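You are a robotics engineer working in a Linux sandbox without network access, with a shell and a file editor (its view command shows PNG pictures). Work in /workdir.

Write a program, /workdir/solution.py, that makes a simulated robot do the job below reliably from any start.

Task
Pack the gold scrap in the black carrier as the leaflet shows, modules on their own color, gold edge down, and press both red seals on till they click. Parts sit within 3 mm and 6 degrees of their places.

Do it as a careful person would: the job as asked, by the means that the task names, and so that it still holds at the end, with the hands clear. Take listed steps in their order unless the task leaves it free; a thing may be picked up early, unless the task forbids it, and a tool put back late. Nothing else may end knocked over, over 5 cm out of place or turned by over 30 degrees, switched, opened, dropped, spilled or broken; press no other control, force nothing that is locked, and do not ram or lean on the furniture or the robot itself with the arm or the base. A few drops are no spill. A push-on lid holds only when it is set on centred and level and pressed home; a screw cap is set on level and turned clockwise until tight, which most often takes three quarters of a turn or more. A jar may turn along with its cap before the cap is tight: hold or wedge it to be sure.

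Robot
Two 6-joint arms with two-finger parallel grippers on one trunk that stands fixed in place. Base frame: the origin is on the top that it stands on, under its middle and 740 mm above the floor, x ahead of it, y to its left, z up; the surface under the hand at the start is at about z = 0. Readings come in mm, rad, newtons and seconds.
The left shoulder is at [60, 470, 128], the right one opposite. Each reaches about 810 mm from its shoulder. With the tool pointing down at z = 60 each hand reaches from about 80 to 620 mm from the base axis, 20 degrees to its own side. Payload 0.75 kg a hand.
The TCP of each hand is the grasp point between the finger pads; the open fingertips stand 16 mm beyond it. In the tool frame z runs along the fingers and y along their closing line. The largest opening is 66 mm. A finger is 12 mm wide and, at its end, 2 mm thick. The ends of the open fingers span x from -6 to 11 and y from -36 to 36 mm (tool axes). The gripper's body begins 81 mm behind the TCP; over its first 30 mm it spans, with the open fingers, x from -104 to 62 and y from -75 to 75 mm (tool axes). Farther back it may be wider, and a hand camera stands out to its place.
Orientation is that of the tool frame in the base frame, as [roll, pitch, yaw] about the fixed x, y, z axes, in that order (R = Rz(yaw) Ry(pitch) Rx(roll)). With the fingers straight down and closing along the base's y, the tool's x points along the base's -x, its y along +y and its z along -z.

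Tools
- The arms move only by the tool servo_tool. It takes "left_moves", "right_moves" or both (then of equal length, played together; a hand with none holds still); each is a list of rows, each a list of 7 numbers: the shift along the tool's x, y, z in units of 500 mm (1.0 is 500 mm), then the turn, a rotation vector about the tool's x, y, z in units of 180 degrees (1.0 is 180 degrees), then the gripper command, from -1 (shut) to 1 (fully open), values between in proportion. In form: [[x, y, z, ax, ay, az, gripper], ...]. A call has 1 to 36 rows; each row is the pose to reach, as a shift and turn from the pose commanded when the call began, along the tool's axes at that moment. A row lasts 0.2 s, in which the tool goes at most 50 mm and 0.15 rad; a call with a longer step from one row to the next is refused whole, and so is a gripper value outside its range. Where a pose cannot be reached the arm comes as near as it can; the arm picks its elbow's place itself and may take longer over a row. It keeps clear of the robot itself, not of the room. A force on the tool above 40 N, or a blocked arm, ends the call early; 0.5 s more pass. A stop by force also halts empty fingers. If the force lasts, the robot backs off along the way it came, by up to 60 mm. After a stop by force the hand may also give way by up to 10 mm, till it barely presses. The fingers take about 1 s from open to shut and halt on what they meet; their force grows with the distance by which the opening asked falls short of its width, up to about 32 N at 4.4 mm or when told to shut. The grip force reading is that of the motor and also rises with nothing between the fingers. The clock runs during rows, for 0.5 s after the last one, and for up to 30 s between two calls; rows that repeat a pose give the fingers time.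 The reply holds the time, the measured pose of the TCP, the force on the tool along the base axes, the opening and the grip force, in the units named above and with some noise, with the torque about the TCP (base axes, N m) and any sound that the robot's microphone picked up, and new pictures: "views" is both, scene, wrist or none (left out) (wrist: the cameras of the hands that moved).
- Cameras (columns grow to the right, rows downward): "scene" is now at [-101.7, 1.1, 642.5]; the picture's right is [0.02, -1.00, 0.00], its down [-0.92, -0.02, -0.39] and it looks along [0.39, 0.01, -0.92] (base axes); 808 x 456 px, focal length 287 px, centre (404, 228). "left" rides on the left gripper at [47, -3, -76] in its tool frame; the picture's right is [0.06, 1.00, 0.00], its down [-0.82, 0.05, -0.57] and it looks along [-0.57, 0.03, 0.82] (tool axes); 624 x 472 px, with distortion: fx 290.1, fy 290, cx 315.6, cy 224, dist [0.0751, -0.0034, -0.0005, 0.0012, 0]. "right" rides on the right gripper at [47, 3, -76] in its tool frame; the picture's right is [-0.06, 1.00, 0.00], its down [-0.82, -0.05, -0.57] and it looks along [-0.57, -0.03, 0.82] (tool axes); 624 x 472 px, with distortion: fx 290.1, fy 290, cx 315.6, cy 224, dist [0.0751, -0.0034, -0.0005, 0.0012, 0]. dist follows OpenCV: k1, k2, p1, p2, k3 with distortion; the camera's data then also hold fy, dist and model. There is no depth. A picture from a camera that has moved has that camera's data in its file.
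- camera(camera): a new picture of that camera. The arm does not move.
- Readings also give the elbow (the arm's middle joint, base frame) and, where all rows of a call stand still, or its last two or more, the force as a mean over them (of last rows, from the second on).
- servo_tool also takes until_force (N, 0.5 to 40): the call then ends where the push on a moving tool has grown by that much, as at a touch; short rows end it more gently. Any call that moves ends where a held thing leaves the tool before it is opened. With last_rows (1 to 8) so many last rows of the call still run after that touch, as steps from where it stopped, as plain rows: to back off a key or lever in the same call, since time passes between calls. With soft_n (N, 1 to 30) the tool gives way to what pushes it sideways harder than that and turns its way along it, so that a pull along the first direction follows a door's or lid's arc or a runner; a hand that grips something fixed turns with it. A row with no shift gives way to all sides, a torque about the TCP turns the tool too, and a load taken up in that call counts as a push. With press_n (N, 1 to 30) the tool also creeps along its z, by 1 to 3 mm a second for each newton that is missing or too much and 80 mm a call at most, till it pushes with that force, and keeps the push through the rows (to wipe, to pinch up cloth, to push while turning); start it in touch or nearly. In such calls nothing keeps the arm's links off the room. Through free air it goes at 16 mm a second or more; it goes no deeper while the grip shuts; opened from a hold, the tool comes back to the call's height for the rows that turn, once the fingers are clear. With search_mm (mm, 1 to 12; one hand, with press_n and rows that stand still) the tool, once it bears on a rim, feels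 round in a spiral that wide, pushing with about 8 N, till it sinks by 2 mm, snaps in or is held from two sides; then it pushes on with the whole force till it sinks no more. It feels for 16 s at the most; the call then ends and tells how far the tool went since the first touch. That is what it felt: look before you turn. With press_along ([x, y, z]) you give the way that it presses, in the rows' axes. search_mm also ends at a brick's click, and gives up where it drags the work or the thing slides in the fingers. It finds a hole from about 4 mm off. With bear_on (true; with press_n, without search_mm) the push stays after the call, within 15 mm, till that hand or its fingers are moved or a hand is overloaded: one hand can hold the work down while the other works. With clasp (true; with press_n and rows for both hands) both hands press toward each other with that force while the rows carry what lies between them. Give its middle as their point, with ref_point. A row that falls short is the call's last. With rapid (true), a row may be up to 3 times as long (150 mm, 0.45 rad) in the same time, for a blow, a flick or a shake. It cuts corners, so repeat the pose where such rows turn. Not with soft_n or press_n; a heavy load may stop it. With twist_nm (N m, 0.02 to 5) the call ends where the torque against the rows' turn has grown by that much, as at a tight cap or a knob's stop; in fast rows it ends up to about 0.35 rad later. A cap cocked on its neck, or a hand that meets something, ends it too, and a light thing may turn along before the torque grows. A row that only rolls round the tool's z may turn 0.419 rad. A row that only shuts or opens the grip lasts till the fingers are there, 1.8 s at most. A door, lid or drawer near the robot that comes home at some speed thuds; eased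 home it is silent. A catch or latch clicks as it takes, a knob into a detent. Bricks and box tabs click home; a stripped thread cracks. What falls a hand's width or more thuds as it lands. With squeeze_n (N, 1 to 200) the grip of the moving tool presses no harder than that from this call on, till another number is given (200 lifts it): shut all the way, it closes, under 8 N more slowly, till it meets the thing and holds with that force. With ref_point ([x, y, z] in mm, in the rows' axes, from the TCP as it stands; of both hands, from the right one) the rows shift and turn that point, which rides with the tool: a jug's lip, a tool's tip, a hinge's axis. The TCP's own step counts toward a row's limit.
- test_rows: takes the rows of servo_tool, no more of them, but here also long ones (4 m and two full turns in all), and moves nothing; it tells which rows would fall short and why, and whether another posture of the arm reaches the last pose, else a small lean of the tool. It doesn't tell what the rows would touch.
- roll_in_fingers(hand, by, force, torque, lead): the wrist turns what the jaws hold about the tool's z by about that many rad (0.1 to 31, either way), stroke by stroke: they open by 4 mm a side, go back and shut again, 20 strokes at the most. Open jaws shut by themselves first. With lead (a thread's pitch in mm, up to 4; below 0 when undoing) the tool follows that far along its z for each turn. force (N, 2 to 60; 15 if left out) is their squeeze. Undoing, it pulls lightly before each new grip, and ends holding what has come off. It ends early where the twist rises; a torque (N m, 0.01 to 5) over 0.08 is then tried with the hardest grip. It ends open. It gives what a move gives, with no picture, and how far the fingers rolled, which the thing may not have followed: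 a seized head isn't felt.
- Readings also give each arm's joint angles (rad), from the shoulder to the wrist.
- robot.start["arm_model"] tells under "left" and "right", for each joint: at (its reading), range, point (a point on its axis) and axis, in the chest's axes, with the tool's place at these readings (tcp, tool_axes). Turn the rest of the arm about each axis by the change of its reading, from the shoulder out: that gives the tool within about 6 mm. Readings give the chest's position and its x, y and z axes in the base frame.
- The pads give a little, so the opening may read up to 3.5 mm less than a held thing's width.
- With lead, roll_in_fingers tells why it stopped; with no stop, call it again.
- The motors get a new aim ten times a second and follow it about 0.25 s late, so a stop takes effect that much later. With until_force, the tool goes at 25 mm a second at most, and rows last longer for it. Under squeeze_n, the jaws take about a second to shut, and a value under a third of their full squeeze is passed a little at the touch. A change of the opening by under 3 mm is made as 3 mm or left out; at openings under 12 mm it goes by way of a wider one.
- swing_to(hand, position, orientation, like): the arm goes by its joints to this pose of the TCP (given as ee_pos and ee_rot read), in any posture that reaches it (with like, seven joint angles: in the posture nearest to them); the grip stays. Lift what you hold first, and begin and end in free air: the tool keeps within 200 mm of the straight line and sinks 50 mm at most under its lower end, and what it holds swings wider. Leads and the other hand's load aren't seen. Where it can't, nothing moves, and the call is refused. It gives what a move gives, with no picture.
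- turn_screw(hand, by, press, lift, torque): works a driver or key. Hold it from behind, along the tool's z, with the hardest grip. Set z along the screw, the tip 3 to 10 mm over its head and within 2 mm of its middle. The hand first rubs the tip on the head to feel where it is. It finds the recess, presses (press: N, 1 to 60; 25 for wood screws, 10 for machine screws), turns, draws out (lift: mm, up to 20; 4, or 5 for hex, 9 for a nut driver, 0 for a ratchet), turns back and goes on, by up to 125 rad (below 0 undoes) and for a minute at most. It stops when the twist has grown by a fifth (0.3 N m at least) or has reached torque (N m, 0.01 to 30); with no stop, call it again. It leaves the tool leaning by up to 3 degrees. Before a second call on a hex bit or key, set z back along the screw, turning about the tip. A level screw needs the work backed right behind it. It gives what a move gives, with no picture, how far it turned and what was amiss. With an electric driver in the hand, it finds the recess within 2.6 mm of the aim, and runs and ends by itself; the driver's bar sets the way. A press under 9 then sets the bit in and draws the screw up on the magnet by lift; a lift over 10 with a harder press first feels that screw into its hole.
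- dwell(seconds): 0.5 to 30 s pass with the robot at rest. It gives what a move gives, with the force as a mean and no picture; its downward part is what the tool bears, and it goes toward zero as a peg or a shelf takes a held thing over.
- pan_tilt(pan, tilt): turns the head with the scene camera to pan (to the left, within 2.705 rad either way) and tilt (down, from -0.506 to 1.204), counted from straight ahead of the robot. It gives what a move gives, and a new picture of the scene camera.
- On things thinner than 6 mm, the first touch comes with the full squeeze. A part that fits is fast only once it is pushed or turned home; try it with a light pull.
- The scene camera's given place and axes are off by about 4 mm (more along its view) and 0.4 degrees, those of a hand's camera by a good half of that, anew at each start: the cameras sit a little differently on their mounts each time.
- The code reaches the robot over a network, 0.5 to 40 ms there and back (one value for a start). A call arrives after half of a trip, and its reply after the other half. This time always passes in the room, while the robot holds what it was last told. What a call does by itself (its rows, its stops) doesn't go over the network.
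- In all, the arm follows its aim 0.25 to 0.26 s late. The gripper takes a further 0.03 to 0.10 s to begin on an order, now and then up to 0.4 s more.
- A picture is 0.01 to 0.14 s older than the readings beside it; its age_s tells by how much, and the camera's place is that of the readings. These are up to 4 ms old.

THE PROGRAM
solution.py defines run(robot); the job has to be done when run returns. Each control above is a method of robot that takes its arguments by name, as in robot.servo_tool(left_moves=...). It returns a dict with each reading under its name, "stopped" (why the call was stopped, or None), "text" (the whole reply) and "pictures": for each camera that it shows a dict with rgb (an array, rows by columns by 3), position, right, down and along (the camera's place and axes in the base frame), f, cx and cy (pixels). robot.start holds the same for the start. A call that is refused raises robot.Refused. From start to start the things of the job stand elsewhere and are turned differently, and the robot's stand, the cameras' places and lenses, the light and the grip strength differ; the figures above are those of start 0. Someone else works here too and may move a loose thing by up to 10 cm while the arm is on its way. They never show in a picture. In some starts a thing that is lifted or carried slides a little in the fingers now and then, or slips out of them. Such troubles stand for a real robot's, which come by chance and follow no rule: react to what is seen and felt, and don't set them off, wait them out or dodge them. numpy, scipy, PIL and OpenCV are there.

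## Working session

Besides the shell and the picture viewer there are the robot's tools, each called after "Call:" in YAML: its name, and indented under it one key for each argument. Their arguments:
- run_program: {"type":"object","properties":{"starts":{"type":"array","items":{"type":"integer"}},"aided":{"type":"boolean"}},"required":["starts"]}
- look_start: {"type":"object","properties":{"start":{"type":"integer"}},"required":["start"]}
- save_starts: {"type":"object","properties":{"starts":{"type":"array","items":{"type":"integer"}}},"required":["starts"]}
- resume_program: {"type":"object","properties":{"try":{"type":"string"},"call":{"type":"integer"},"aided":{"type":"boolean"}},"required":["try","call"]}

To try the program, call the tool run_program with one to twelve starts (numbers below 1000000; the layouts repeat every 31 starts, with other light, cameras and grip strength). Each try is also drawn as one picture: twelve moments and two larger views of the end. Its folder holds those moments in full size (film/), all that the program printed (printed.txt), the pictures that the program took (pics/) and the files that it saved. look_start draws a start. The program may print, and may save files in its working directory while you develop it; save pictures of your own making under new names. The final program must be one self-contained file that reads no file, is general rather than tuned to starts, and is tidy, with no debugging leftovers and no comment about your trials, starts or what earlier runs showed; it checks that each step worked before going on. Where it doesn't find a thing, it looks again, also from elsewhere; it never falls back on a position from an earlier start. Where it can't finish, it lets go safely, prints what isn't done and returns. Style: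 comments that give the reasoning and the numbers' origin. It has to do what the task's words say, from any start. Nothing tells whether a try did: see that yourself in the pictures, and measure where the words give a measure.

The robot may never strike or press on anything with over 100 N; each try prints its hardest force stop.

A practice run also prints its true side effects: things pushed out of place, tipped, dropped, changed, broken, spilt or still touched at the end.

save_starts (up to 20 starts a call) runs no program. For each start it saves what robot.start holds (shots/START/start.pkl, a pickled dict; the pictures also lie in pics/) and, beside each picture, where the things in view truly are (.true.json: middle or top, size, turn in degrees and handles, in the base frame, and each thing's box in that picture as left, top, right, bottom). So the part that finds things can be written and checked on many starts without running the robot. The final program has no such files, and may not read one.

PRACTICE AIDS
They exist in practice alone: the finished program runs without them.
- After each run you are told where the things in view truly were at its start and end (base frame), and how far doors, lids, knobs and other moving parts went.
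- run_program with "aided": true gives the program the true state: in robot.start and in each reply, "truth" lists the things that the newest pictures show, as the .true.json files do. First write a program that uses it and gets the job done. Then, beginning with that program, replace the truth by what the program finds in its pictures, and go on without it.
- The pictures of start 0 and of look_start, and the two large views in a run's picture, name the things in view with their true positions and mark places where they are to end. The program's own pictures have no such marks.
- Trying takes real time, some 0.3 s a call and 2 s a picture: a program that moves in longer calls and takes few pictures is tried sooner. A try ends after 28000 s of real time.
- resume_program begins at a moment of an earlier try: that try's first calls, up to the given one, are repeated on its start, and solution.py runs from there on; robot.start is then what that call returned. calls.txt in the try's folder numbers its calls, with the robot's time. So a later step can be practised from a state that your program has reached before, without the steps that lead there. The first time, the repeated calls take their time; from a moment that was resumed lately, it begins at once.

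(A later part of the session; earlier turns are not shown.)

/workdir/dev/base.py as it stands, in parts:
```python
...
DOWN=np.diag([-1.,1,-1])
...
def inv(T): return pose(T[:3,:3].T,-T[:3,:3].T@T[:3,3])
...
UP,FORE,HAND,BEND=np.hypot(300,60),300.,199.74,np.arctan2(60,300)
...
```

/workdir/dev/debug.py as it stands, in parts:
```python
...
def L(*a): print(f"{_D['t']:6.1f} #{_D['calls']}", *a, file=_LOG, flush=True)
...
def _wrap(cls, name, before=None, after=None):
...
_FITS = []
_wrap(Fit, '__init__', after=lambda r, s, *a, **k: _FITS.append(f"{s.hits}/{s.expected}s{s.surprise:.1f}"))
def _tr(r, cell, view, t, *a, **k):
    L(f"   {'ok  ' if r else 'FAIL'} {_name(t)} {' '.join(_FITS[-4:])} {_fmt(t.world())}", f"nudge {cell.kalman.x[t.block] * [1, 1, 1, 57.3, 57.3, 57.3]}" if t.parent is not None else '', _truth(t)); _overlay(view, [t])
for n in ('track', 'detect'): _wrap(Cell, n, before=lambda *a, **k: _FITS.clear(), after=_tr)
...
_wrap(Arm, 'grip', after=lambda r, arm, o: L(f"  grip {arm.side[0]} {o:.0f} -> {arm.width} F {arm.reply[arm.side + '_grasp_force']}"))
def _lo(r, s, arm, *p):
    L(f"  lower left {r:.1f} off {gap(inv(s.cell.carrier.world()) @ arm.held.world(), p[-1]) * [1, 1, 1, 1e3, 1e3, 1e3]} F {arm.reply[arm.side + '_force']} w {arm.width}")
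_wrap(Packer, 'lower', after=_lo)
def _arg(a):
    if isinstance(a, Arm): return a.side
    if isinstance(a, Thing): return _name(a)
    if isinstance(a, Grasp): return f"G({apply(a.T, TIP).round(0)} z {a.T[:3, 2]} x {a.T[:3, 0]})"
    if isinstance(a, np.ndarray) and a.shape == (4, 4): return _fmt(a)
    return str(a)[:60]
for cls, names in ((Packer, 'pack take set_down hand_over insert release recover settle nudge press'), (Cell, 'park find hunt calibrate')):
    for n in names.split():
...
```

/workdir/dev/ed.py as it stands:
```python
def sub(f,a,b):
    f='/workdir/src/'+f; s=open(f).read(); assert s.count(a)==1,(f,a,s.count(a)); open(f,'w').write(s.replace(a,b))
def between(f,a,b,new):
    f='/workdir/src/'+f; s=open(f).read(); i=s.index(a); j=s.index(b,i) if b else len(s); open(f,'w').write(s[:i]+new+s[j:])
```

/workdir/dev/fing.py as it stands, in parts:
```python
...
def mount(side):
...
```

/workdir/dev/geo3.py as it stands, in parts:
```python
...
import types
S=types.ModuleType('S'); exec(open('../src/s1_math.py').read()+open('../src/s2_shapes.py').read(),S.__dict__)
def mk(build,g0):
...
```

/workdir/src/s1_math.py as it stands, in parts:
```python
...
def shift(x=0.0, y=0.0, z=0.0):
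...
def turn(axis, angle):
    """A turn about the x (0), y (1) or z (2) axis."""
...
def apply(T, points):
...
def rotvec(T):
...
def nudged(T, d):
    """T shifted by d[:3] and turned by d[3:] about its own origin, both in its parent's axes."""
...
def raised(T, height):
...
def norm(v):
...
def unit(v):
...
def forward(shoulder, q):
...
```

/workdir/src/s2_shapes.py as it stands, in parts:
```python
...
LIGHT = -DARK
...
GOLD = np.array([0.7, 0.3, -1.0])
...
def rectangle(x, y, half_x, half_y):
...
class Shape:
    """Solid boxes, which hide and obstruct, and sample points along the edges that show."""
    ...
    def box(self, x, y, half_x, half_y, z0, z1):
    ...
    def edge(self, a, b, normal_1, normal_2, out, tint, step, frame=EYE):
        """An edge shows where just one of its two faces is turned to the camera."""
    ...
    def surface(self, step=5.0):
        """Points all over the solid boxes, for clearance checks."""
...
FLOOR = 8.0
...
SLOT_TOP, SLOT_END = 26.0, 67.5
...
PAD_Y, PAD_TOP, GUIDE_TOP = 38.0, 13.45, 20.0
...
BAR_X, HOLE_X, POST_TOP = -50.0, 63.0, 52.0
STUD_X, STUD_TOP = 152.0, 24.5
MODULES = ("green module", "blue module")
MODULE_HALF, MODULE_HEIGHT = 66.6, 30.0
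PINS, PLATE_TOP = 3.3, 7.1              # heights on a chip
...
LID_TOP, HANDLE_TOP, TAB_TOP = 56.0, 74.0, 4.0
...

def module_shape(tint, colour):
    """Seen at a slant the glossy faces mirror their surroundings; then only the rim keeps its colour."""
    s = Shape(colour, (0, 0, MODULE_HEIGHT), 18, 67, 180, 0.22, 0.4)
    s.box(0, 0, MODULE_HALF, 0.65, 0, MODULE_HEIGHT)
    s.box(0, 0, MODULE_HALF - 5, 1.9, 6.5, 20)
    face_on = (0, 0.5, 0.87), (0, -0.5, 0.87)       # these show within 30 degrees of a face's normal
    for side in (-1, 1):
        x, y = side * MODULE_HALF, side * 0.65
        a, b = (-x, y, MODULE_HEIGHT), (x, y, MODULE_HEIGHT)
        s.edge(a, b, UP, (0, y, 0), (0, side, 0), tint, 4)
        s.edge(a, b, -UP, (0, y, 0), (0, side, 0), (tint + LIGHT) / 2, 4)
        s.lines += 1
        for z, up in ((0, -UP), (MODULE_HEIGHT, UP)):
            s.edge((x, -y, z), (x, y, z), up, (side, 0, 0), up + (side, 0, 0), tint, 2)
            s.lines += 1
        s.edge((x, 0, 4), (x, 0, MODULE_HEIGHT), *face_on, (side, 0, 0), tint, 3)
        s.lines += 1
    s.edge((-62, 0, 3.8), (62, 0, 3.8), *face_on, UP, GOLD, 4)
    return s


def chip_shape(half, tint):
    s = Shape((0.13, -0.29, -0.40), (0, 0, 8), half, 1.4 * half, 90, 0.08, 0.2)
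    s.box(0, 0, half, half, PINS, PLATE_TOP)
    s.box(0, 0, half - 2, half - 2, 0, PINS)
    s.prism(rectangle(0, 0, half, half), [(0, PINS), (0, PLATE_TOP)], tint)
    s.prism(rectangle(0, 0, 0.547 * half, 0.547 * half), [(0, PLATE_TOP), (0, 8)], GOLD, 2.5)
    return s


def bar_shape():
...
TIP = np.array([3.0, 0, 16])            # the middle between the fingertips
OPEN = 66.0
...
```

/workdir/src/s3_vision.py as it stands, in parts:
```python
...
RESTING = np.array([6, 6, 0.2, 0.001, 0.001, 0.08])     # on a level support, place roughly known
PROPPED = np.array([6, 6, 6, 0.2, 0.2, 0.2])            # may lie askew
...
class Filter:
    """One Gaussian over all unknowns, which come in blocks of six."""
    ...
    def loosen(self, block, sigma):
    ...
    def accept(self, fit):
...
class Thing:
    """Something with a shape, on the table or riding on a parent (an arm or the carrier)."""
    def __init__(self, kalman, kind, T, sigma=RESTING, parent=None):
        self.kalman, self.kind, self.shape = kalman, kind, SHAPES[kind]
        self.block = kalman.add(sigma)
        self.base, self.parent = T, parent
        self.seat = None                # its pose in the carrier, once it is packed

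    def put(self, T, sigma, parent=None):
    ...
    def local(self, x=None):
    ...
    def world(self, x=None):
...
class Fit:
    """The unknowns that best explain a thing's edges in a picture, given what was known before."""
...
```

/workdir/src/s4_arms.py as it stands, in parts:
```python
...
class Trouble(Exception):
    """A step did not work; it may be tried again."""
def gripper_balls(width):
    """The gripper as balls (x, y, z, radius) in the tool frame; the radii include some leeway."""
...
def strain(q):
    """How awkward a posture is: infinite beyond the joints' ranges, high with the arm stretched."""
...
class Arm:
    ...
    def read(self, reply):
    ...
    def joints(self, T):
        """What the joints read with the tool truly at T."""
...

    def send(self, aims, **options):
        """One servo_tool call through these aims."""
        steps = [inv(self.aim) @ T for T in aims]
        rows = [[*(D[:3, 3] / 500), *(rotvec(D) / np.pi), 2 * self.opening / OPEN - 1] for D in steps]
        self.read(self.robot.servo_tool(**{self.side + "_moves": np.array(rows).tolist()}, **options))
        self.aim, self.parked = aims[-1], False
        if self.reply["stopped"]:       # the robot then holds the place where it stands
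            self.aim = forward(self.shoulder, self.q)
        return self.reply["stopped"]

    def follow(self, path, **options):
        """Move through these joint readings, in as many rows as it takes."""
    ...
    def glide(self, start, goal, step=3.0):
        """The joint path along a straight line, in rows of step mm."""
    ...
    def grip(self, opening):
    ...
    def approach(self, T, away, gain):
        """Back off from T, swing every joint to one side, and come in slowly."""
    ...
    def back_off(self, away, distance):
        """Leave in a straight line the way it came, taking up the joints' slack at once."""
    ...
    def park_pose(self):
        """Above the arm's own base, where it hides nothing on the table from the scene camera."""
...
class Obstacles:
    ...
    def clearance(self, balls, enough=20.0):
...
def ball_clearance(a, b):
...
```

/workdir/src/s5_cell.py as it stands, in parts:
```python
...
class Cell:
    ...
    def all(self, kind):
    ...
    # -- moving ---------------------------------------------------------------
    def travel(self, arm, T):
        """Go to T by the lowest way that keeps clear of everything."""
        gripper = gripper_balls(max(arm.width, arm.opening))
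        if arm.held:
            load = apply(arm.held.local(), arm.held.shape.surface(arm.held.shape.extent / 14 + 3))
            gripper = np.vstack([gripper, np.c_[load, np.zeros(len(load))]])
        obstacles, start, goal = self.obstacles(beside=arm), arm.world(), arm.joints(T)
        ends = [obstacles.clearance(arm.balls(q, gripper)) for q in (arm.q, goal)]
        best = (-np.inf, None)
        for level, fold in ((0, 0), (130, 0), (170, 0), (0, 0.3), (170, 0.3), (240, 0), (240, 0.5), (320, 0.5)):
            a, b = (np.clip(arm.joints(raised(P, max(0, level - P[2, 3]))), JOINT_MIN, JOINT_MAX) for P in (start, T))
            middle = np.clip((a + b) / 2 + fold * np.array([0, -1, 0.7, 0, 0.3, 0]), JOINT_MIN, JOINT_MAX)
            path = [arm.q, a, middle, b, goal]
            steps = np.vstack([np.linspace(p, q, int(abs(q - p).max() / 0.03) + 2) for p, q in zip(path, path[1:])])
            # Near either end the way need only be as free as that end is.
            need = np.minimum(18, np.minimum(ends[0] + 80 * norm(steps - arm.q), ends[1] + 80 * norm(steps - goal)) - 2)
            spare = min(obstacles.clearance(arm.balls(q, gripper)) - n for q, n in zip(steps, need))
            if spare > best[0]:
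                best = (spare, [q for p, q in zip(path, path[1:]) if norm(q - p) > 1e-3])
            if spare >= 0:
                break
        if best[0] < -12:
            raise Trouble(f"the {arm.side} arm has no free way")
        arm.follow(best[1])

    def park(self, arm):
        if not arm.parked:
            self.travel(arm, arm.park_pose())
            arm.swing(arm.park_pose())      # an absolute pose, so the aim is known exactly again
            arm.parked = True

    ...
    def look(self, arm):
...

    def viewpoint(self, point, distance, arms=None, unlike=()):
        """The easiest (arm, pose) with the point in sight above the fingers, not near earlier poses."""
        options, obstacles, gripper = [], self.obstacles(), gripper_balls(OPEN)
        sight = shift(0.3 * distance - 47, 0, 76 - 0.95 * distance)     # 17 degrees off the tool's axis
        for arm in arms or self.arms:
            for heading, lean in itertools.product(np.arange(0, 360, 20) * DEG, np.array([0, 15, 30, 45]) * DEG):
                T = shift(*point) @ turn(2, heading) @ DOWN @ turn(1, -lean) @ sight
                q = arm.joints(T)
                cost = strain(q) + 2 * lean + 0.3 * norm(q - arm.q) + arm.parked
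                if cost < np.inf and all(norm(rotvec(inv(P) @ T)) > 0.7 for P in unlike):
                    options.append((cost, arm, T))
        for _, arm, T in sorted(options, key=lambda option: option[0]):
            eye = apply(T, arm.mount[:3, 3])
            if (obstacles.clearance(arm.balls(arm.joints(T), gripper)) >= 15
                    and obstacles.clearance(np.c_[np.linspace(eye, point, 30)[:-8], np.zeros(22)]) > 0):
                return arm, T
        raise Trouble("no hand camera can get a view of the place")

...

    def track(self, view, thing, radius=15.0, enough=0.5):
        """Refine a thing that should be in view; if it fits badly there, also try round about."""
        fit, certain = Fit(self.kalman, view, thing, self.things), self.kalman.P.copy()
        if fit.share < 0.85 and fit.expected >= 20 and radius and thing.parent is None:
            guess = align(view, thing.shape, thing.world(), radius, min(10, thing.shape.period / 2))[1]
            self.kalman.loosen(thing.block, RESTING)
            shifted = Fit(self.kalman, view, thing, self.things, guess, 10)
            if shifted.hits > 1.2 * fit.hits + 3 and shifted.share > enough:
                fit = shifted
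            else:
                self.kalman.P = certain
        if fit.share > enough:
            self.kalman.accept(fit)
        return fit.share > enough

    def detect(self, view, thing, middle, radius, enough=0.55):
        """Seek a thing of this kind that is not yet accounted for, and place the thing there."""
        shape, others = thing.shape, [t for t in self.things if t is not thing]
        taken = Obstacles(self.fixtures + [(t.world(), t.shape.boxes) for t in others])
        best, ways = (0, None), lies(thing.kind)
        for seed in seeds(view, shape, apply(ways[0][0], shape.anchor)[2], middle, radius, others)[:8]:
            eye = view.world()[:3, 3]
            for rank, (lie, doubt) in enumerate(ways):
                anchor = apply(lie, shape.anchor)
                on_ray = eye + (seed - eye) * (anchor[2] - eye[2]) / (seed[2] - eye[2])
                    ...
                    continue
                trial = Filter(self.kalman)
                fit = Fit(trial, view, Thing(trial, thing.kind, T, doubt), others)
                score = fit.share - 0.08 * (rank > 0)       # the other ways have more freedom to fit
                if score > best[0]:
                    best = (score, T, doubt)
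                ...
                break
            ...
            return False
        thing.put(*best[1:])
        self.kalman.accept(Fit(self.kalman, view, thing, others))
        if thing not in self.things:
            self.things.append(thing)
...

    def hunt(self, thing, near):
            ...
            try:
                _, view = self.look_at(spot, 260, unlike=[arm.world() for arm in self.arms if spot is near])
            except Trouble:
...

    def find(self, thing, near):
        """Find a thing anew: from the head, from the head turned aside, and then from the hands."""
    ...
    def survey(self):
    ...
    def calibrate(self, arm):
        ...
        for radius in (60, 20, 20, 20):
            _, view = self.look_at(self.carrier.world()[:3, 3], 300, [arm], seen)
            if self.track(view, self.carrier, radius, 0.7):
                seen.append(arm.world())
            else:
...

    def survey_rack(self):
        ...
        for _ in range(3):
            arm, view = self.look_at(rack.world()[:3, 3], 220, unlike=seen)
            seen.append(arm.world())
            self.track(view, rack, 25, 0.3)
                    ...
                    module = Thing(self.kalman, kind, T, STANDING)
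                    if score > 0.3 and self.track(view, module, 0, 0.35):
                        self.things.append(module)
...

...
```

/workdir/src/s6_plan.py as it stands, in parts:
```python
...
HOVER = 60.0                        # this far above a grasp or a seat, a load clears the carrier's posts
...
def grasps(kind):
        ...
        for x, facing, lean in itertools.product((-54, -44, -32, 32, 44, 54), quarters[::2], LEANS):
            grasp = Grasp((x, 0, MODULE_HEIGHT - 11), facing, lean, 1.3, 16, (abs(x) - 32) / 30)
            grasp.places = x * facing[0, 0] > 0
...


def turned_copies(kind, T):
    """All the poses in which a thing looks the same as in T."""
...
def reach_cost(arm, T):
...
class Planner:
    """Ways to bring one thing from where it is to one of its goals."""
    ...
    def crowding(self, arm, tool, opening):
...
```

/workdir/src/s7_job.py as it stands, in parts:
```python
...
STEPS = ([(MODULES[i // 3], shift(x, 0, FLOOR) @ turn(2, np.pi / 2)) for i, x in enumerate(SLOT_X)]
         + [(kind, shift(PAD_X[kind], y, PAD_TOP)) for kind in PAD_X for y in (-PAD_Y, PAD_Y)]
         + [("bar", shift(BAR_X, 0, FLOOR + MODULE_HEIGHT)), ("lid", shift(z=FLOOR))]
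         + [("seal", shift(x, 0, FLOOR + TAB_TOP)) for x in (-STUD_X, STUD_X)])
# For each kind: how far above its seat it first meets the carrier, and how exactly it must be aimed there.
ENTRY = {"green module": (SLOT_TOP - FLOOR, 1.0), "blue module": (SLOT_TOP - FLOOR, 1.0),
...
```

View /workdir/v/a.png

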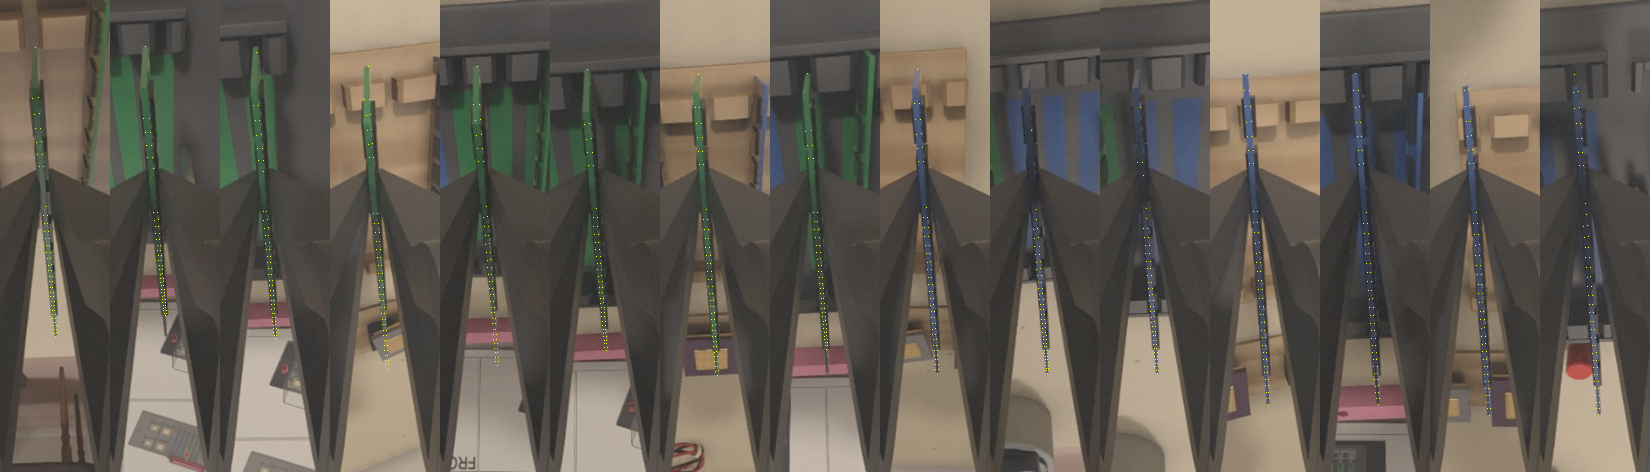

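```bash
cd /workdir/dev && python3 - <<'E'
from ed import *
between('s2_shapes.py','def module_shape','def chip_shape','''def module_shape(tint, colour):
    s = Shape(colour, (0, 0, MODULE_HEIGHT), 18, 67, 180, 0.22, 0.4)
    s.box(0, 0, MODULE_HALF, 0.65, 0, MODULE_HEIGHT)
    s.box(0, 0, MODULE_HALF - 5, 1.9, 6.5, 20)
    lit = (tint + LIGHT) / 2
    for side in (-1, 1):
        a, b = (-MODULE_HALF, side * 0.65, MODULE_HEIGHT), (MODULE_HALF, side * 0.65, MODULE_HEIGHT)
        s.edge(a, b, UP, (0, side, 0), (0, side, 0), tint, 4)
        s.edge(a, b, -UP, (0, side, 0), (0, side, 0), lit, 6)
        s.lines += 1

        def mark(start, end, depth, out, tint, step):
            # The glossy face mirrors its surroundings when seen more than 60 degrees off its normal.
            s.edge((start[0], side * depth, start[1]), (end[0], side * depth, end[1]),
                   (0, side * 0.87, -0.5), (0, 0, 0), out, tint, step)

        for end in (-1, 1):
            mark((end * MODULE_HALF, 4), (end * MODULE_HALF, MODULE_HEIGHT), 0, (end, 0, 0), tint, 3)
            s.lines += 1
        mark((-62, 3.8), (62, 3.8), 0.7, UP, GOLD, 6)
        s.lines += 1
        for x in np.arange(-56, 57, 16):        # the black packages
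            mark((x - 5.7, 20), (x + 5.7, 20), 0.65, -UP, lit, 6)
            mark((x - 5.7, 6.5), (x - 5.7, 20), 1.3, (1, 0, 0), lit, 7)
            mark((x + 5.7, 6.5), (x + 5.7, 20), 1.3, (-1, 0, 0), lit, 7)
        s.lines += 1
    return s


''')
between('s5_cell.py','    def travel(self','    def park(','''    def make_room(self, arm, T):
        """Send the other arm away if it is idle and stands near where this one is to work."""
        other = self.other(arm)
        if not other.held and ball_clearance(arm.work_space(T), other.balls(other.q, gripper_balls(OPEN))) < 15:
            self.park(other)

    def way(self, arm, T):
        """The lowest way to T that keeps clear of everything: (mm to spare, joint path)."""
        gripper = gripper_balls(max(arm.width, arm.opening))
        if arm.held:
            load = apply(arm.held.local(), arm.held.shape.surface(arm.held.shape.extent / 14 + 3))
            gripper = np.vstack([gripper, np.c_[load, np.zeros(len(load))]])
        obstacles, start, goal = self.obstacles(beside=arm), arm.world(), arm.joints(T)
        ends = [obstacles.clearance(arm.balls(q, gripper)) for q in (arm.q, goal)]
        best = (-np.inf, None)
        for level, fold in ((0, 0), (130, 0), (170, 0), (0, 0.3), (170, 0.3), (240, 0), (240, 0.5), (320, 0.5)):
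            a, b = (np.clip(arm.joints(raised(P, max(0, level - P[2, 3]))), JOINT_MIN, JOINT_MAX) for P in (start, T))
            middle = np.clip((a + b) / 2 + fold * np.array([0, -1, 0.7, 0, 0.3, 0]), JOINT_MIN, JOINT_MAX)
            path = [arm.q, a, middle, b, goal]
            steps = np.vstack([np.linspace(p, q, int(abs(q - p).max() / 0.03) + 2) for p, q in zip(path, path[1:])])
            # Near either end the way need only be as free as that end is.
            need = np.minimum(18, np.minimum(ends[0] + 80 * norm(steps - arm.q), ends[1] + 80 * norm(steps - goal)) - 2)
            spare = min(obstacles.clearance(arm.balls(q, gripper)) - n for q, n in zip(steps, need))
            if spare > best[0]:
                best = (spare, [q for p, q in zip(path, path[1:]) if norm(q - p) > 1e-3])
            if spare >= 0:
                break
        return best

    def travel(self, arm, T, yielding=False):
        other = self.other(arm)
        spare, path = self.way(arm, T)
        if spare < 0 and not (yielding or other.held or other.parked):
            self.park(other)
            spare, path = self.way(arm, T)
        if spare < -12:
            raise Trouble(f"the {arm.side} arm has no free way")
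        arm.follow(path)

''')
sub('s5_cell.py',"self.travel(arm, arm.park_pose())","self.travel(arm, arm.park_pose(), yielding=True)")
between('s5_cell.py','    def viewpoint(','    def track(','''    def viewpoint(self, point, distances, arms, cost, busy=None):
        """The cheapest (arm, pose) with the point in sight above the fingers; None if there is none."""
        options, obstacles, gripper = [], self.obstacles(), gripper_balls(OPEN)
        for arm, distance in itertools.product(arms, distances):
            sight = shift(0.3 * distance - 47, 0, 76 - 0.95 * distance)     # 17 degrees off the tool's axis
            for heading, lean in itertools.product(np.arange(0, 360, 20) * DEG, np.array([0, 15, 30, 45]) * DEG):
                T = shift(*point) @ turn(2, heading) @ DOWN @ turn(1, -lean) @ sight
                q = arm.joints(T)
                options.append((strain(q) + 0.3 * norm(q - arm.q) + arm.parked + cost(T @ arm.mount), arm, T))
        for _, arm, T in sorted((o for o in options if o[0] < np.inf), key=lambda option: option[0]):
            balls, ray = arm.balls(arm.joints(T), gripper), np.linspace(apply(T, arm.mount[:3, 3]), point, 30)[:-8]
            if (obstacles.clearance(balls) >= 15 and obstacles.clearance(np.c_[ray, np.zeros(22)]) > 0
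                    and (busy is None or ball_clearance(balls, busy) >= 20)):
                return arm, T
        return None

    def look_at(self, point, distance, arms=None, unlike=()):
        """A picture of the point from above, and not from near these earlier camera poses."""
        def cost(camera):
            alike = any(norm(rotvec(inv(P) @ camera)) < 0.7 for P in unlike)
            return np.inf if alike else 2 * np.arccos(unit(camera[:3, 3] - point)[2])

        found = self.viewpoint(point, [distance], arms or [arm for arm in self.arms if not arm.held], cost)
        if not found:
            raise Trouble("no hand camera can get a view of the place")
        arm, T = found
        if not self.other(arm).held:
            self.park(self.other(arm))
        arm.opening = OPEN
        self.travel(arm, T)
        return self.look(arm)

''')
sub('s5_cell.py','''                _, view = self.look_at(spot, 260, unlike=[arm.world() for arm in self.arms if spot is near])''','''                view = self.look_at(spot, 260, unlike=[arm.world() @ arm.mount for arm in self.arms if spot is near])''')
sub('s5_cell.py','''            _, view = self.look_at(self.carrier.world()[:3, 3], 300, [arm], seen)
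            if self.track(view, self.carrier, radius, 0.7):
                seen.append(arm.world())''','''            view = self.look_at(self.carrier.world()[:3, 3], 300, [arm], seen)
            if self.track(view, self.carrier, radius, 0.7):
                seen.append(view.world())''')
sub('s5_cell.py','''            arm, view = self.look_at(rack.world()[:3, 3], 220, unlike=seen)
            seen.append(arm.world())''','''            view = self.look_at(rack.world()[:3, 3], 220, unlike=seen)
            seen.append(view.world())''')
sub('s5_cell.py','''                fit = Fit(trial, view, Thing(trial, thing.kind, T, doubt), others)
                score = fit.share - 0.08 * (rank > 0)       # the other ways have more freedom to fit
                if score > best[0]:''','''                fit = Fit(trial, view, Thing(trial, thing.kind, T, doubt), others)
                score = fit.share - 0.08 * (rank > 0)       # the other ways have more freedom to fit
                if score > best[0] and norm(fit.x[fit.thing.block][3:5]) < 20 * DEG:''')
sub('s5_cell.py',"if score > 0.3 and self.track(view, module, 0, 0.35):","if score > 0.25 and self.track(view, module, 0, 0.25):")
sub('s5_cell.py','''        thing.put(*best[1:])
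''','''        thing.put(*best[1:])
        thing.lost = False
''')
sub('s3_vision.py',"        self.seat = None                # its pose in the carrier, once it is packed\n","        self.packed = self.lost = False\n")
sub('s4_arms.py',"    def send(self","""    def work_space(self, T):
        \"\"\"The room that the arm takes up as it works at T and above.\"\"\"
        return np.vstack([self.balls(self.joints(raised(T, height)), gripper_balls(OPEN)) for height in (0, 45, 90)])

    def send(self""")
between('s7_job.py',"# For each kind: how far",None,'''# For each kind: how far above its seat it first meets the carrier, and how exactly it is aimed there.
ENTRY = {"green module": (SLOT_TOP - FLOOR, 1.5), "blue module": (SLOT_TOP - FLOOR, 1.5),
         "large chip": (GUIDE_TOP - PAD_TOP - PINS, 0.7), "small chip": (GUIDE_TOP - PAD_TOP - PINS, 0.7),
         "bar": (POST_TOP - FLOOR - MODULE_HEIGHT, 1.0), "lid": (STUD_TOP - FLOOR, 1.5),
         "seal": (STUD_TOP - FLOOR - TAB_TOP, 0.8)}
# A load's pose in the tool frame: the pads fix all but sliding and pivoting between them.
IN_GRIP = np.array([1.5, 0.3, 1.5, 0.006, 0.03, 0.004])
SLID = np.array([4, 0.2, 4, 0.004, 0.1, 0.004])
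JOSTLED = np.array([1.5, 1.5, 0, 0, 0, 0.01])               # the carrier is loose and yields to any push
LET_GO = np.array([1.5, 1.5, 2, 0.04, 0.04, 0.03])


def footprint(thing):
    x, y, z, half_x, half_y, half_z = thing.shape.boxes[0]
    if thing.kind == "seal":
        half_x = half_y = 0
    return np.c_[rectangle(x, y, half_x, half_y), np.full(4, z - half_z)]


class Packer:
    def __init__(self, robot):
        self.robot, self.cell = robot, Cell(robot)
        self.kalman = self.cell.kalman
        self.watchers = []

    # -- exact positioning ----------------------------------------------------
    def home_in(self, arm, target, points, tolerance, observe, away=UP):
        """Approach again and again until these tool points are within tolerance of their place."""
        def miss():
            off = apply(arm.world(), points) - apply(target(), points)
            along = off @ away
            return max(norm(off - np.outer(along, away)).max() / tolerance, abs(along).max() / 2.5)

        arm.approach(shift(*(7 * away)) @ target(), away, 1.0)      # the first may miss by 6 mm any way
        observe()
        for attempt in range(14):
            arm.approach(target(), away, 0.6 if attempt < 2 else 0.4)
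            allowed = 1 + max(0, attempt - 3) / 8
            if miss() < allowed:        # the readings alone show when to go round again
                observe()
                if miss() < 1.2 * allowed:
                    return
        raise Trouble(f"the {arm.side} hand does not settle where it should")

    def sight(self, arm, thing):
        if not self.cell.track(self.cell.look(arm), thing, enough=0.3):
            thing.lost = thing.parent is None
            raise Trouble(f"the {thing.kind} is not where it was")

    def check_grip(self, arm):
        thing = arm.held
        if arm.width < max(1.2, arm.grasp.width - 5):               # the pads give by up to 3.5 mm
            thing.put(thing.world(), PROPPED)
            thing.lost, arm.held = True, None
            raise Trouble(f"the {thing.kind} has slipped out")

    def check_load(self, arm, view):
        """See how the load sits in the fingers now."""
        self.check_grip(arm)
        thing, things = arm.held, self.cell.things
        self.kalman.loosen(thing.block, SLID / 20)
        loosened = Filter(self.kalman)
        loosened.loosen(thing.block, SLID)
        fit, slid = Fit(self.kalman, view, thing, things), Fit(loosened, view, thing, things, limit=24)
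        if slid.evidence > 1.15 * fit.evidence + 0.2 and slid.share > 0.35:
            self.kalman.P, fit = loosened.P, slid
        if fit.share > 0.3:
            self.kalman.accept(fit)
        return fit.share > 0.3

    def check_own_load(self, arm):
        self.check_grip(arm)
        if arm.held.kind not in MODULES:    # a module shows its own hand's camera only its rim
            self.check_load(arm, self.cell.look(arm))

    # -- taking and leaving ---------------------------------------------------
    def take(self, arm, thing, grasp, away=UP):
        """From a first look at a distance to closed fingers."""
        def target(height):
            return shift(*(height * away)) @ thing.world() @ grasp.T

        arm.opening = OPEN
        self.cell.make_room(arm, target(0))
        self.cell.travel(arm, target(HOVER))
        self.sight(arm, thing)
        arm.grip(grasp.opening)
        tips = TIP + np.array([[0, -1, 0], [0, 1, 0]]) * grasp.opening / 2
        self.home_in(arm, lambda: target(6), tips, 1.8, lambda: None, away)
        arm.follow(arm.glide(target(6), target(0)))
        arm.grip(0)
        if not max(1.2, grasp.width - 5) < arm.width < grasp.width + 3:
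            arm.grip(grasp.opening)
            arm.back_off(away, HOVER)
            thing.lost = thing.parent is None
            raise Trouble(f"the fingers missed the {thing.kind}")
        # Closing centres the thing and squares it to the pads; the rest stays as it was.
        in_hand = gap(inv(arm.world()) @ thing.world(), inv(grasp.T))
        thing.put(nudged(inv(grasp.T), in_hand * [1, 0, 1, 0, 1, 0]), IN_GRIP, arm)
        arm.held, arm.grasp = thing, grasp

    def pick(self, arm, thing, grasp):
        self.take(arm, thing, grasp)
        arm.back_off(UP, HOVER)
        self.check_own_load(arm)

    def release(self, arm):
        arm.follow([arm.q])             # stop pressing first, or the hand would jump as it opens
        thing, T = arm.held, arm.held.world()
        arm.grip(arm.grasp.opening)
        arm.held = None
        thing.put(T, LET_GO)
        arm.back_off(UP, HOVER)
        arm.grip(OPEN)

    def set_down(self, arm, spot):
        """Leave the load on a free spot of the table."""
        thing = arm.held
        self.cell.make_room(arm, spot @ inv(thing.local()))
        self.cell.travel(arm, raised(spot @ inv(thing.local()), HOVER))
        self.check_own_load(arm)
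        T = spot @ inv(thing.local())
        self.home_in(arm, lambda: raised(T, 6), apply(thing.local(), footprint(thing)), 3, lambda: None)
        arm.follow(arm.glide(raised(T, 6), raised(T, -1)))
        self.release(arm)
        thing.put(spot, RESTING)
        self.sight(arm, thing)

    def hand_over(self, giver, meeting, grasp):
        thing, taker, given = giver.held, self.cell.other(giver), giver.grasp
        self.cell.park(taker)
        self.cell.travel(giver, meeting @ inv(thing.local()))
        self.check_own_load(giver)
        self.take(taker, thing, grasp, -(thing.world() @ grasp.T)[:3, 2])
        giver.held = None
        giver.grip(given.opening)
        giver.back_off(-giver.world()[:3, 2], HOVER)
        giver.opening = OPEN
        self.cell.park(giver)
        self.check_own_load(taker)

    # -- seating --------------------------------------------------------------
    def post_watcher(self, arm, goal):
        """Bring the other hand's camera to where it sees the load at its goal from the side."""
        thing, other = arm.held, self.cell.other(arm)
        point = apply(goal, thing.shape.boxes[0, :3])

        def cost(camera):
            ray = camera[:3, 3] - point
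            facing = abs(unit(ray) @ goal[:3, 1]) if thing.kind in MODULES else 1
            return norm(ray) / 100 + 6 * (1 - facing) if facing > 0.55 else np.inf

        found = self.cell.viewpoint(point, (220, 270, 320, 370), [other], cost,
                                    arm.work_space(goal @ inv(thing.local())))
        self.watchers = [other] if found else []
        if found:
            other.opening = OPEN
            self.cell.travel(*found)

    def observe(self, arm, thing):
        """Refine the carrier and the part in work with both cameras; whether the part was seen."""
        seen = []
        for eye in [arm] + self.watchers:
            view = self.cell.look(eye)
            carrier = self.cell.track(view, self.cell.carrier, enough=0.4)
            if eye is arm and thing.kind in MODULES:
                seen.append((carrier, False))
            else:
                seen.append((carrier, self.check_load(arm, view) if arm.held
                             else self.cell.track(view, thing, 0, 0.3)))
        carrier, part = np.any(seen, 0)
        if not carrier:
            self.cell.carrier.lost = True
            raise Trouble("the carrier is not where it was")
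        return part

    def misfit(self, thing, seat):
        """How far each corner of the thing is from its place."""
        return apply(thing.world(), footprint(thing)) - apply(self.cell.carrier.world() @ seat, footprint(thing))

    def lower(self, arm, seat, entry, away):
        """Lower the load from entry (carrier's frame), and ease it toward its seat wherever it catches."""
        thing, carrier = arm.held, self.cell.carrier
        depth = ENTRY[thing.kind][0]
        start = carrier.world() @ entry @ inv(thing.local())
        goal = shift(*(-away * (depth + 5) / away[2])) @ start
        arm.follow(arm.glide(start, goal))
        for _ in range(8):
            self.kalman.loosen(carrier.block, JOSTLED)
            self.observe(arm, thing)
            off = self.misfit(thing, seat)
            if off[:, 2].max() < min(depth / 2, 4):
                return
            # The arm yields about 1 N a millimetre: 6 mm below the hand is a light push.
            sink = np.clip(goal[2, 3] - arm.world()[2, 3] + 6, 0, 3)
            slide = -off.mean(0)[:2]
            start, goal = goal, shift(*(unit(slide) * np.clip(1.5 * norm(slide), 0, 2.5)), -sink) @ goal
            arm.follow(arm.glide(start, goal))
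        arm.back_off(UP, 40)
        raise Trouble(f"the {thing.kind} does not go down into its place")

    def insert(self, arm, seat):
        thing, carrier = arm.held, self.cell.carrier
        depth, tolerance = ENTRY[thing.kind]
        entry, away = raised(seat, depth + 4), UP
        if thing.kind in MODULES:
            # The slot's end walls have no lead-in.  So the end by the fingers goes in first, 2.5 mm
            # short of its wall, and on a slant that brings it to the wall before the other end is in.
            end = np.sign(arm.grasp.T[0, 3])
            corner, slope = np.array([end * MODULE_HALF, 0, 0]), 0.2
            entry = (entry @ shift(-end * (2.5 + 4 * slope)) @ shift(*corner) @ turn(1, end * 4 * DEG)
                     @ shift(*-corner))
            away = unit(UP - end * slope * (carrier.world() @ seat)[:3, 0])

        def target():
            return carrier.world() @ entry @ inv(thing.local())

        self.cell.make_room(arm, carrier.world() @ seat @ inv(thing.local()))
        self.cell.travel(arm, raised(target(), 42))
        self.post_watcher(arm, carrier.world() @ seat)
        self.observe(arm, thing)
        self.home_in(arm, target, apply(thing.local(), footprint(thing)), tolerance,
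                     lambda: self.observe(arm, thing), away)
        if thing.kind == "seal":
            arm.follow(arm.glide(target(), raised(target(), -8)))
            arm.send([arm.aim] * 10, press_n=28, press_along=(arm.world()[:3, :3].T @ -UP).tolist())
            self.observe(arm, thing)
        else:
            self.lower(arm, seat, entry, away)
        self.release(arm)
        self.kalman.loosen(carrier.block, JOSTLED)
        thing.put(seat, LET_GO, carrier)
        seen = self.observe(arm, thing)
        self.report(thing, seat, seen)

    def report(self, thing, seat, seen):
        pass

    # -- the steps ------------------------------------------------------------
    def fetch(self, thing, seat):
        """Get the thing into a hand that can seat it."""
        cell = self.cell
        for _ in range(3):
            planner, start = Planner(cell, thing), thing.world()
            goals = turned_copies(thing.kind, cell.carrier.world() @ seat)
            direct = planner.direct(start, goals)
            detour = None
            if not direct or direct[0] > 7:
                detour = (planner.handover if thing.kind in MODULES else planner.relay)(start, goals)
            if detour and (not direct or detour[0] + 5 < direct[0]):
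                _, arm, grasp, place, *taken = detour
                self.pick(arm, thing, grasp)
                if taken:
                    self.hand_over(arm, place, *taken)
                    return
                self.set_down(arm, place)
            elif direct:
                self.pick(direct[1], thing, direct[2])
                return
        raise Trouble(f"no hand can bring the {thing.kind} to its place")

    def pack(self, thing, seat):
        cell = self.cell
        for lost in (t for t in (cell.carrier, thing) if t.lost):
            cell.find(lost, lost.world()[:3, 3])
        if not any(arm.held for arm in cell.arms):
            self.fetch(thing, seat)
        arm, planner = thing.parent, Planner(cell, thing)

        def cost(copy):
            tool = cell.carrier.world() @ copy @ arm.grasp.T
            return reach_cost(arm, tool) + planner.crowding(arm, tool, arm.grasp.opening)

        self.insert(arm, min(turned_copies(thing.kind, seat), key=cost))
        thing.packed = True

    def regroup(self):
        for arm in self.cell.arms:
            try:
                if arm.held:
                    self.check_grip(arm)
            except Trouble as trouble:
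                print(trouble)
            if arm.world()[2, 3] < 75:
                arm.back_off(UP, 50)

    def work(self):
        self.cell.survey()
        for kind, seat in STEPS:
            goal = self.cell.carrier.world() @ seat
            thing = min((t for t in self.cell.all(kind) if not t.packed), key=lambda t: norm(gap(t.world(), goal)[:2]))
            for _ in range(3):
                try:
                    self.pack(thing, seat)
                    break
                except Trouble as trouble:
                    print(trouble)
                    self.regroup()
            if not thing.packed:
                thing.packed = True
                for arm in self.cell.arms:
                    if arm.held:
                        self.release(arm)
        for arm in self.cell.arms:
            self.cell.park(arm)


def run(robot):
    Packer(robot).work()


''')
sub('s6_plan.py',"facing, lean, 1.3, 16,","facing, lean, 3.0, 16,")
E
python3 - <<'E'
f='/workdir/dev/debug.py'; s=open(f).read()
i=s.index("def _lo(r"); j=s.index("def _arg")
s=s[:i]+'''def _mf(r, s, t, seat):
    arm = t.parent if isinstance(t.parent, Arm) else None
    L(f"  misfit {r.mean(0).round(1)} z {r[:, 2].round(1)}", f"F {arm.reply[arm.side + '_force']} w {arm.width} aim-q {gap(arm.aim, forward(arm.shoulder, arm.q + arm.lead))[:3].round(1)}" if arm else '')
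_wrap(Packer, 'misfit', after=_mf)
_wrap(Packer, 'check_load', before=lambda *a: _FITS.clear(), after=lambda r, s, arm, view: _tr(r, s.cell, view, arm.held))
if hasattr(Packer, 'report'): _wrap(Packer, 'report', before=lambda s, t, seat, seen: s.misfit(t, seat))
'''+s[j:]
s=s.replace('f"{s.hits}/{s.expected}s{s.surprise:.1f}"','f"{s.hits}/{s.expected}e{s.evidence:.1f}s{s.surprise:.1f}"')
s=s.replace("recover settle nudge press'","lower regroup post_watcher'")
s=s.replace("if t.parent is not None else ''","if isinstance(t.parent, Arm) else ''")
open(f,'w').write(s)
E
cd /workdir && ./build.sh
```

```text
1676 solution.py
```

Call:
run_program:
  starts: [0,13]
  aided: true

```text
start 0: the program ran to its end; ended at 1187 s after 929 calls; force stops 0; side effects: none; picture: runs/013_start0/film.png
truly, at the start (base frame, mm): shipping carrier middle [310.0, -80.0, 26.0], turned -90.0 degrees; memory module middle [285.0, -331.0, 23.0], turned -90.0 degrees; memory module middle [285.0, -409.0, 23.0], turned -90.0 degrees; memory module middle [285.0, -357.0, 23.0], turned -90.0 degrees; memory module middle [285.0, -435.0, 23.0], turned -90.0 degrees; memory module middle [285.0, -305.0, 23.0], turned -90.0 degrees; memory module middle [285.0, -383.0, 23.0], turned -90.0 degrees; large ceramic chip middle [434.0, -272.0, 20.0], turned -92.0 degrees; large ceramic chip middle [430.0, -415.0, 20.0], turned -90.0 degrees; small ceramic chip middle [429.0, -336.0, 20.0], turned -79.0 degrees; small ceramic chip middle [432.0, -473.0, 20.0], turned -91.0 degrees; keeper bar middle [470.0, -26.0, 8.0], turned -88.0 degrees; carrier lid middle [213.0, 278.0, 37.0], turned -171.0 degrees; press seal middle [181.0, 93.0, 9.0], turned -101.0 degrees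; press seal middle [198.0, -75.0, 9.0], turned 100.0 degrees; packing leaflet middle [603.0, -30.0, 133.0], turned -92.0 degrees
truly, at the end (base frame, mm): shipping carrier middle [317.0, -88.0, 26.0], turned -92.0 degrees; memory module middle [322.0, 13.0, 33.0], turned 90.0 degrees; memory module middle [297.0, -7.0, 22.0], turned -4.0 degrees; memory module middle [287.0, -43.0, 23.0], turned 178.0 degrees; memory module middle [317.0, -88.0, 23.0], turned 88.0 degrees; memory module middle [309.0, -39.0, 24.0], turned -12.0 degrees; memory module middle [285.0, -383.0, 23.0], turned -90.0 degrees; large ceramic chip middle [278.0, -136.0, 18.0], turned -91.0 degrees; large ceramic chip middle [354.0, -137.0, 18.0], turned 89.0 degrees; small ceramic chip middle [277.0, -186.0, 18.0], turned 178.0 degrees; small ceramic chip middle [353.0, -188.0, 18.0], turned 178.0 degrees; keeper bar middle [470.0, -26.0, 8.0], turned -88.0 degrees; carrier lid middle [333.0, -100.0, 60.0], turned -91.0 degrees; press seal middle [332.0, 62.0, 37.0], turned -123.0 degrees; press seal middle [198.0, -75.0, 9.0], turned 100.0 degrees
the green module does not go down into its place
the green module does not go down into its place
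the green module does not go down into its place
the right hand does not settle where it should
the green module does not go down into its place
the carrier is not where it was
the green module does not go down into its place
the green module does not go down into its place
the green module does not go down into its place
the blue module does not go down into its place
the blue module does not go down into its place
the blue module does not go down into its place
no hand can bring the blue module to its place
no hand can bring the blue module to its place
no hand can bring the blue module to its place
the carrier is not where it was
the small chip does not go down into its place
no hand can bring the bar to its place
no hand can bring the bar to its place
no hand can bring the bar to its place
the lid does not go down into its place
the lid does not go down into its place
the carrier is not where it was
no hand can bring the seal to its place
no hand can bring the seal to its place
no hand can bring the seal to its place

start 13: the program ran to its end; ended at 1202 s after 1068 calls; force stops 3, the hardest at 48 N; side effects: none; picture: runs/013_start13/film.png
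truly, at the start (base frame, mm): shipping carrier middle [211.0, -60.0, 26.0], turned -89.0 degrees; memory module middle [285.0, -331.0, 23.0], turned -90.0 degrees; memory module middle [285.0, -409.0, 23.0], turned -90.0 degrees; memory module middle [285.0, -357.0, 23.0], turned -90.0 degrees; memory module middle [285.0, -435.0, 23.0], turned -90.0 degrees; memory module middle [285.0, -305.0, 23.0], turned -90.0 degrees; memory module middle [285.0, -383.0, 23.0], turned -90.0 degrees; large ceramic chip middle [430.0, -270.0, 20.0], turned -90.0 degrees; large ceramic chip middle [431.0, -413.0, 20.0], turned -95.0 degrees; small ceramic chip middle [426.0, -347.0, 20.0], turned -94.0 degrees; small ceramic chip middle [430.0, -482.0, 20.0], turned -89.0 degrees; keeper bar middle [394.0, -127.0, 8.0], turned 52.0 degrees; carrier lid middle [312.0, 280.0, 37.0], turned 1.0 degrees; press seal middle [331.0, 3.0, 9.0], turned -110.0 degrees; press seal middle [579.0, -326.0, 9.0], turned -114.0 degrees
truly, at the end (base frame, mm): shipping carrier middle [212.0, -62.0, 26.0], turned -88.0 degrees; memory module middle [209.0, 38.0, 23.0], turned -88.0 degrees; memory module middle [210.0, -2.0, 23.0], turned 92.0 degrees; memory module middle [209.0, 18.0, 23.0], turned 92.0 degrees; memory module middle [285.0, -435.0, 23.0], turned -90.0 degrees; memory module middle [207.0, -23.0, 28.0], turned -99.0 degrees; memory module middle [211.0, -42.0, 23.0], turned -88.0 degrees; large ceramic chip middle [176.0, -108.0, 18.0], turned -21.0 degrees; large ceramic chip middle [258.0, -109.0, 22.0], turned 36.0 degrees; small ceramic chip middle [168.0, -156.0, 21.0], turned 151.0 degrees; small ceramic chip middle [250.0, -162.0, 21.0], turned 16.0 degrees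; keeper bar middle [210.0, -12.0, 46.0], turned -88.0 degrees; carrier lid middle [312.0, 280.0, 37.0], turned 1.0 degrees; press seal middle [207.0, 90.0, 22.0], turned 160.0 degrees; press seal middle [217.0, -214.0, 22.0], turned 132.0 degrees
the green module does not go down into its place
the green module does not go down into its place
the green module does not go down into its place
the green module does not go down into its place
the blue module does not go down into its place
the blue module does not go down into its place
the blue module does not go down into its place
the blue module does not go down into its place
the blue module does not go down into its place
the blue module does not go down into its place
no hand can bring the blue module to its place
no hand can bring the blue module to its place
no hand can bring the blue module to its place
the large chip does not go down into its place
the bar does not go down into its place
the bar does not go down into its place
no hand can bring the lid to its place
no hand can bring the lid to its place
no hand can bring the lid to its place
the left arm was stopped: stopped in row 1 (left hand): the force on the tool passed its limit at 46 N (the readings are from after the stop); the commanded pose is now the measured one
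the right arm was stopped: stopped in row 1 (right hand): the force on the tool passed its limit at 48 N (the readings are from after the stop); the commanded pose is now the measured one
the carrier is not where it was
the carrier is nowhere to be seen
```

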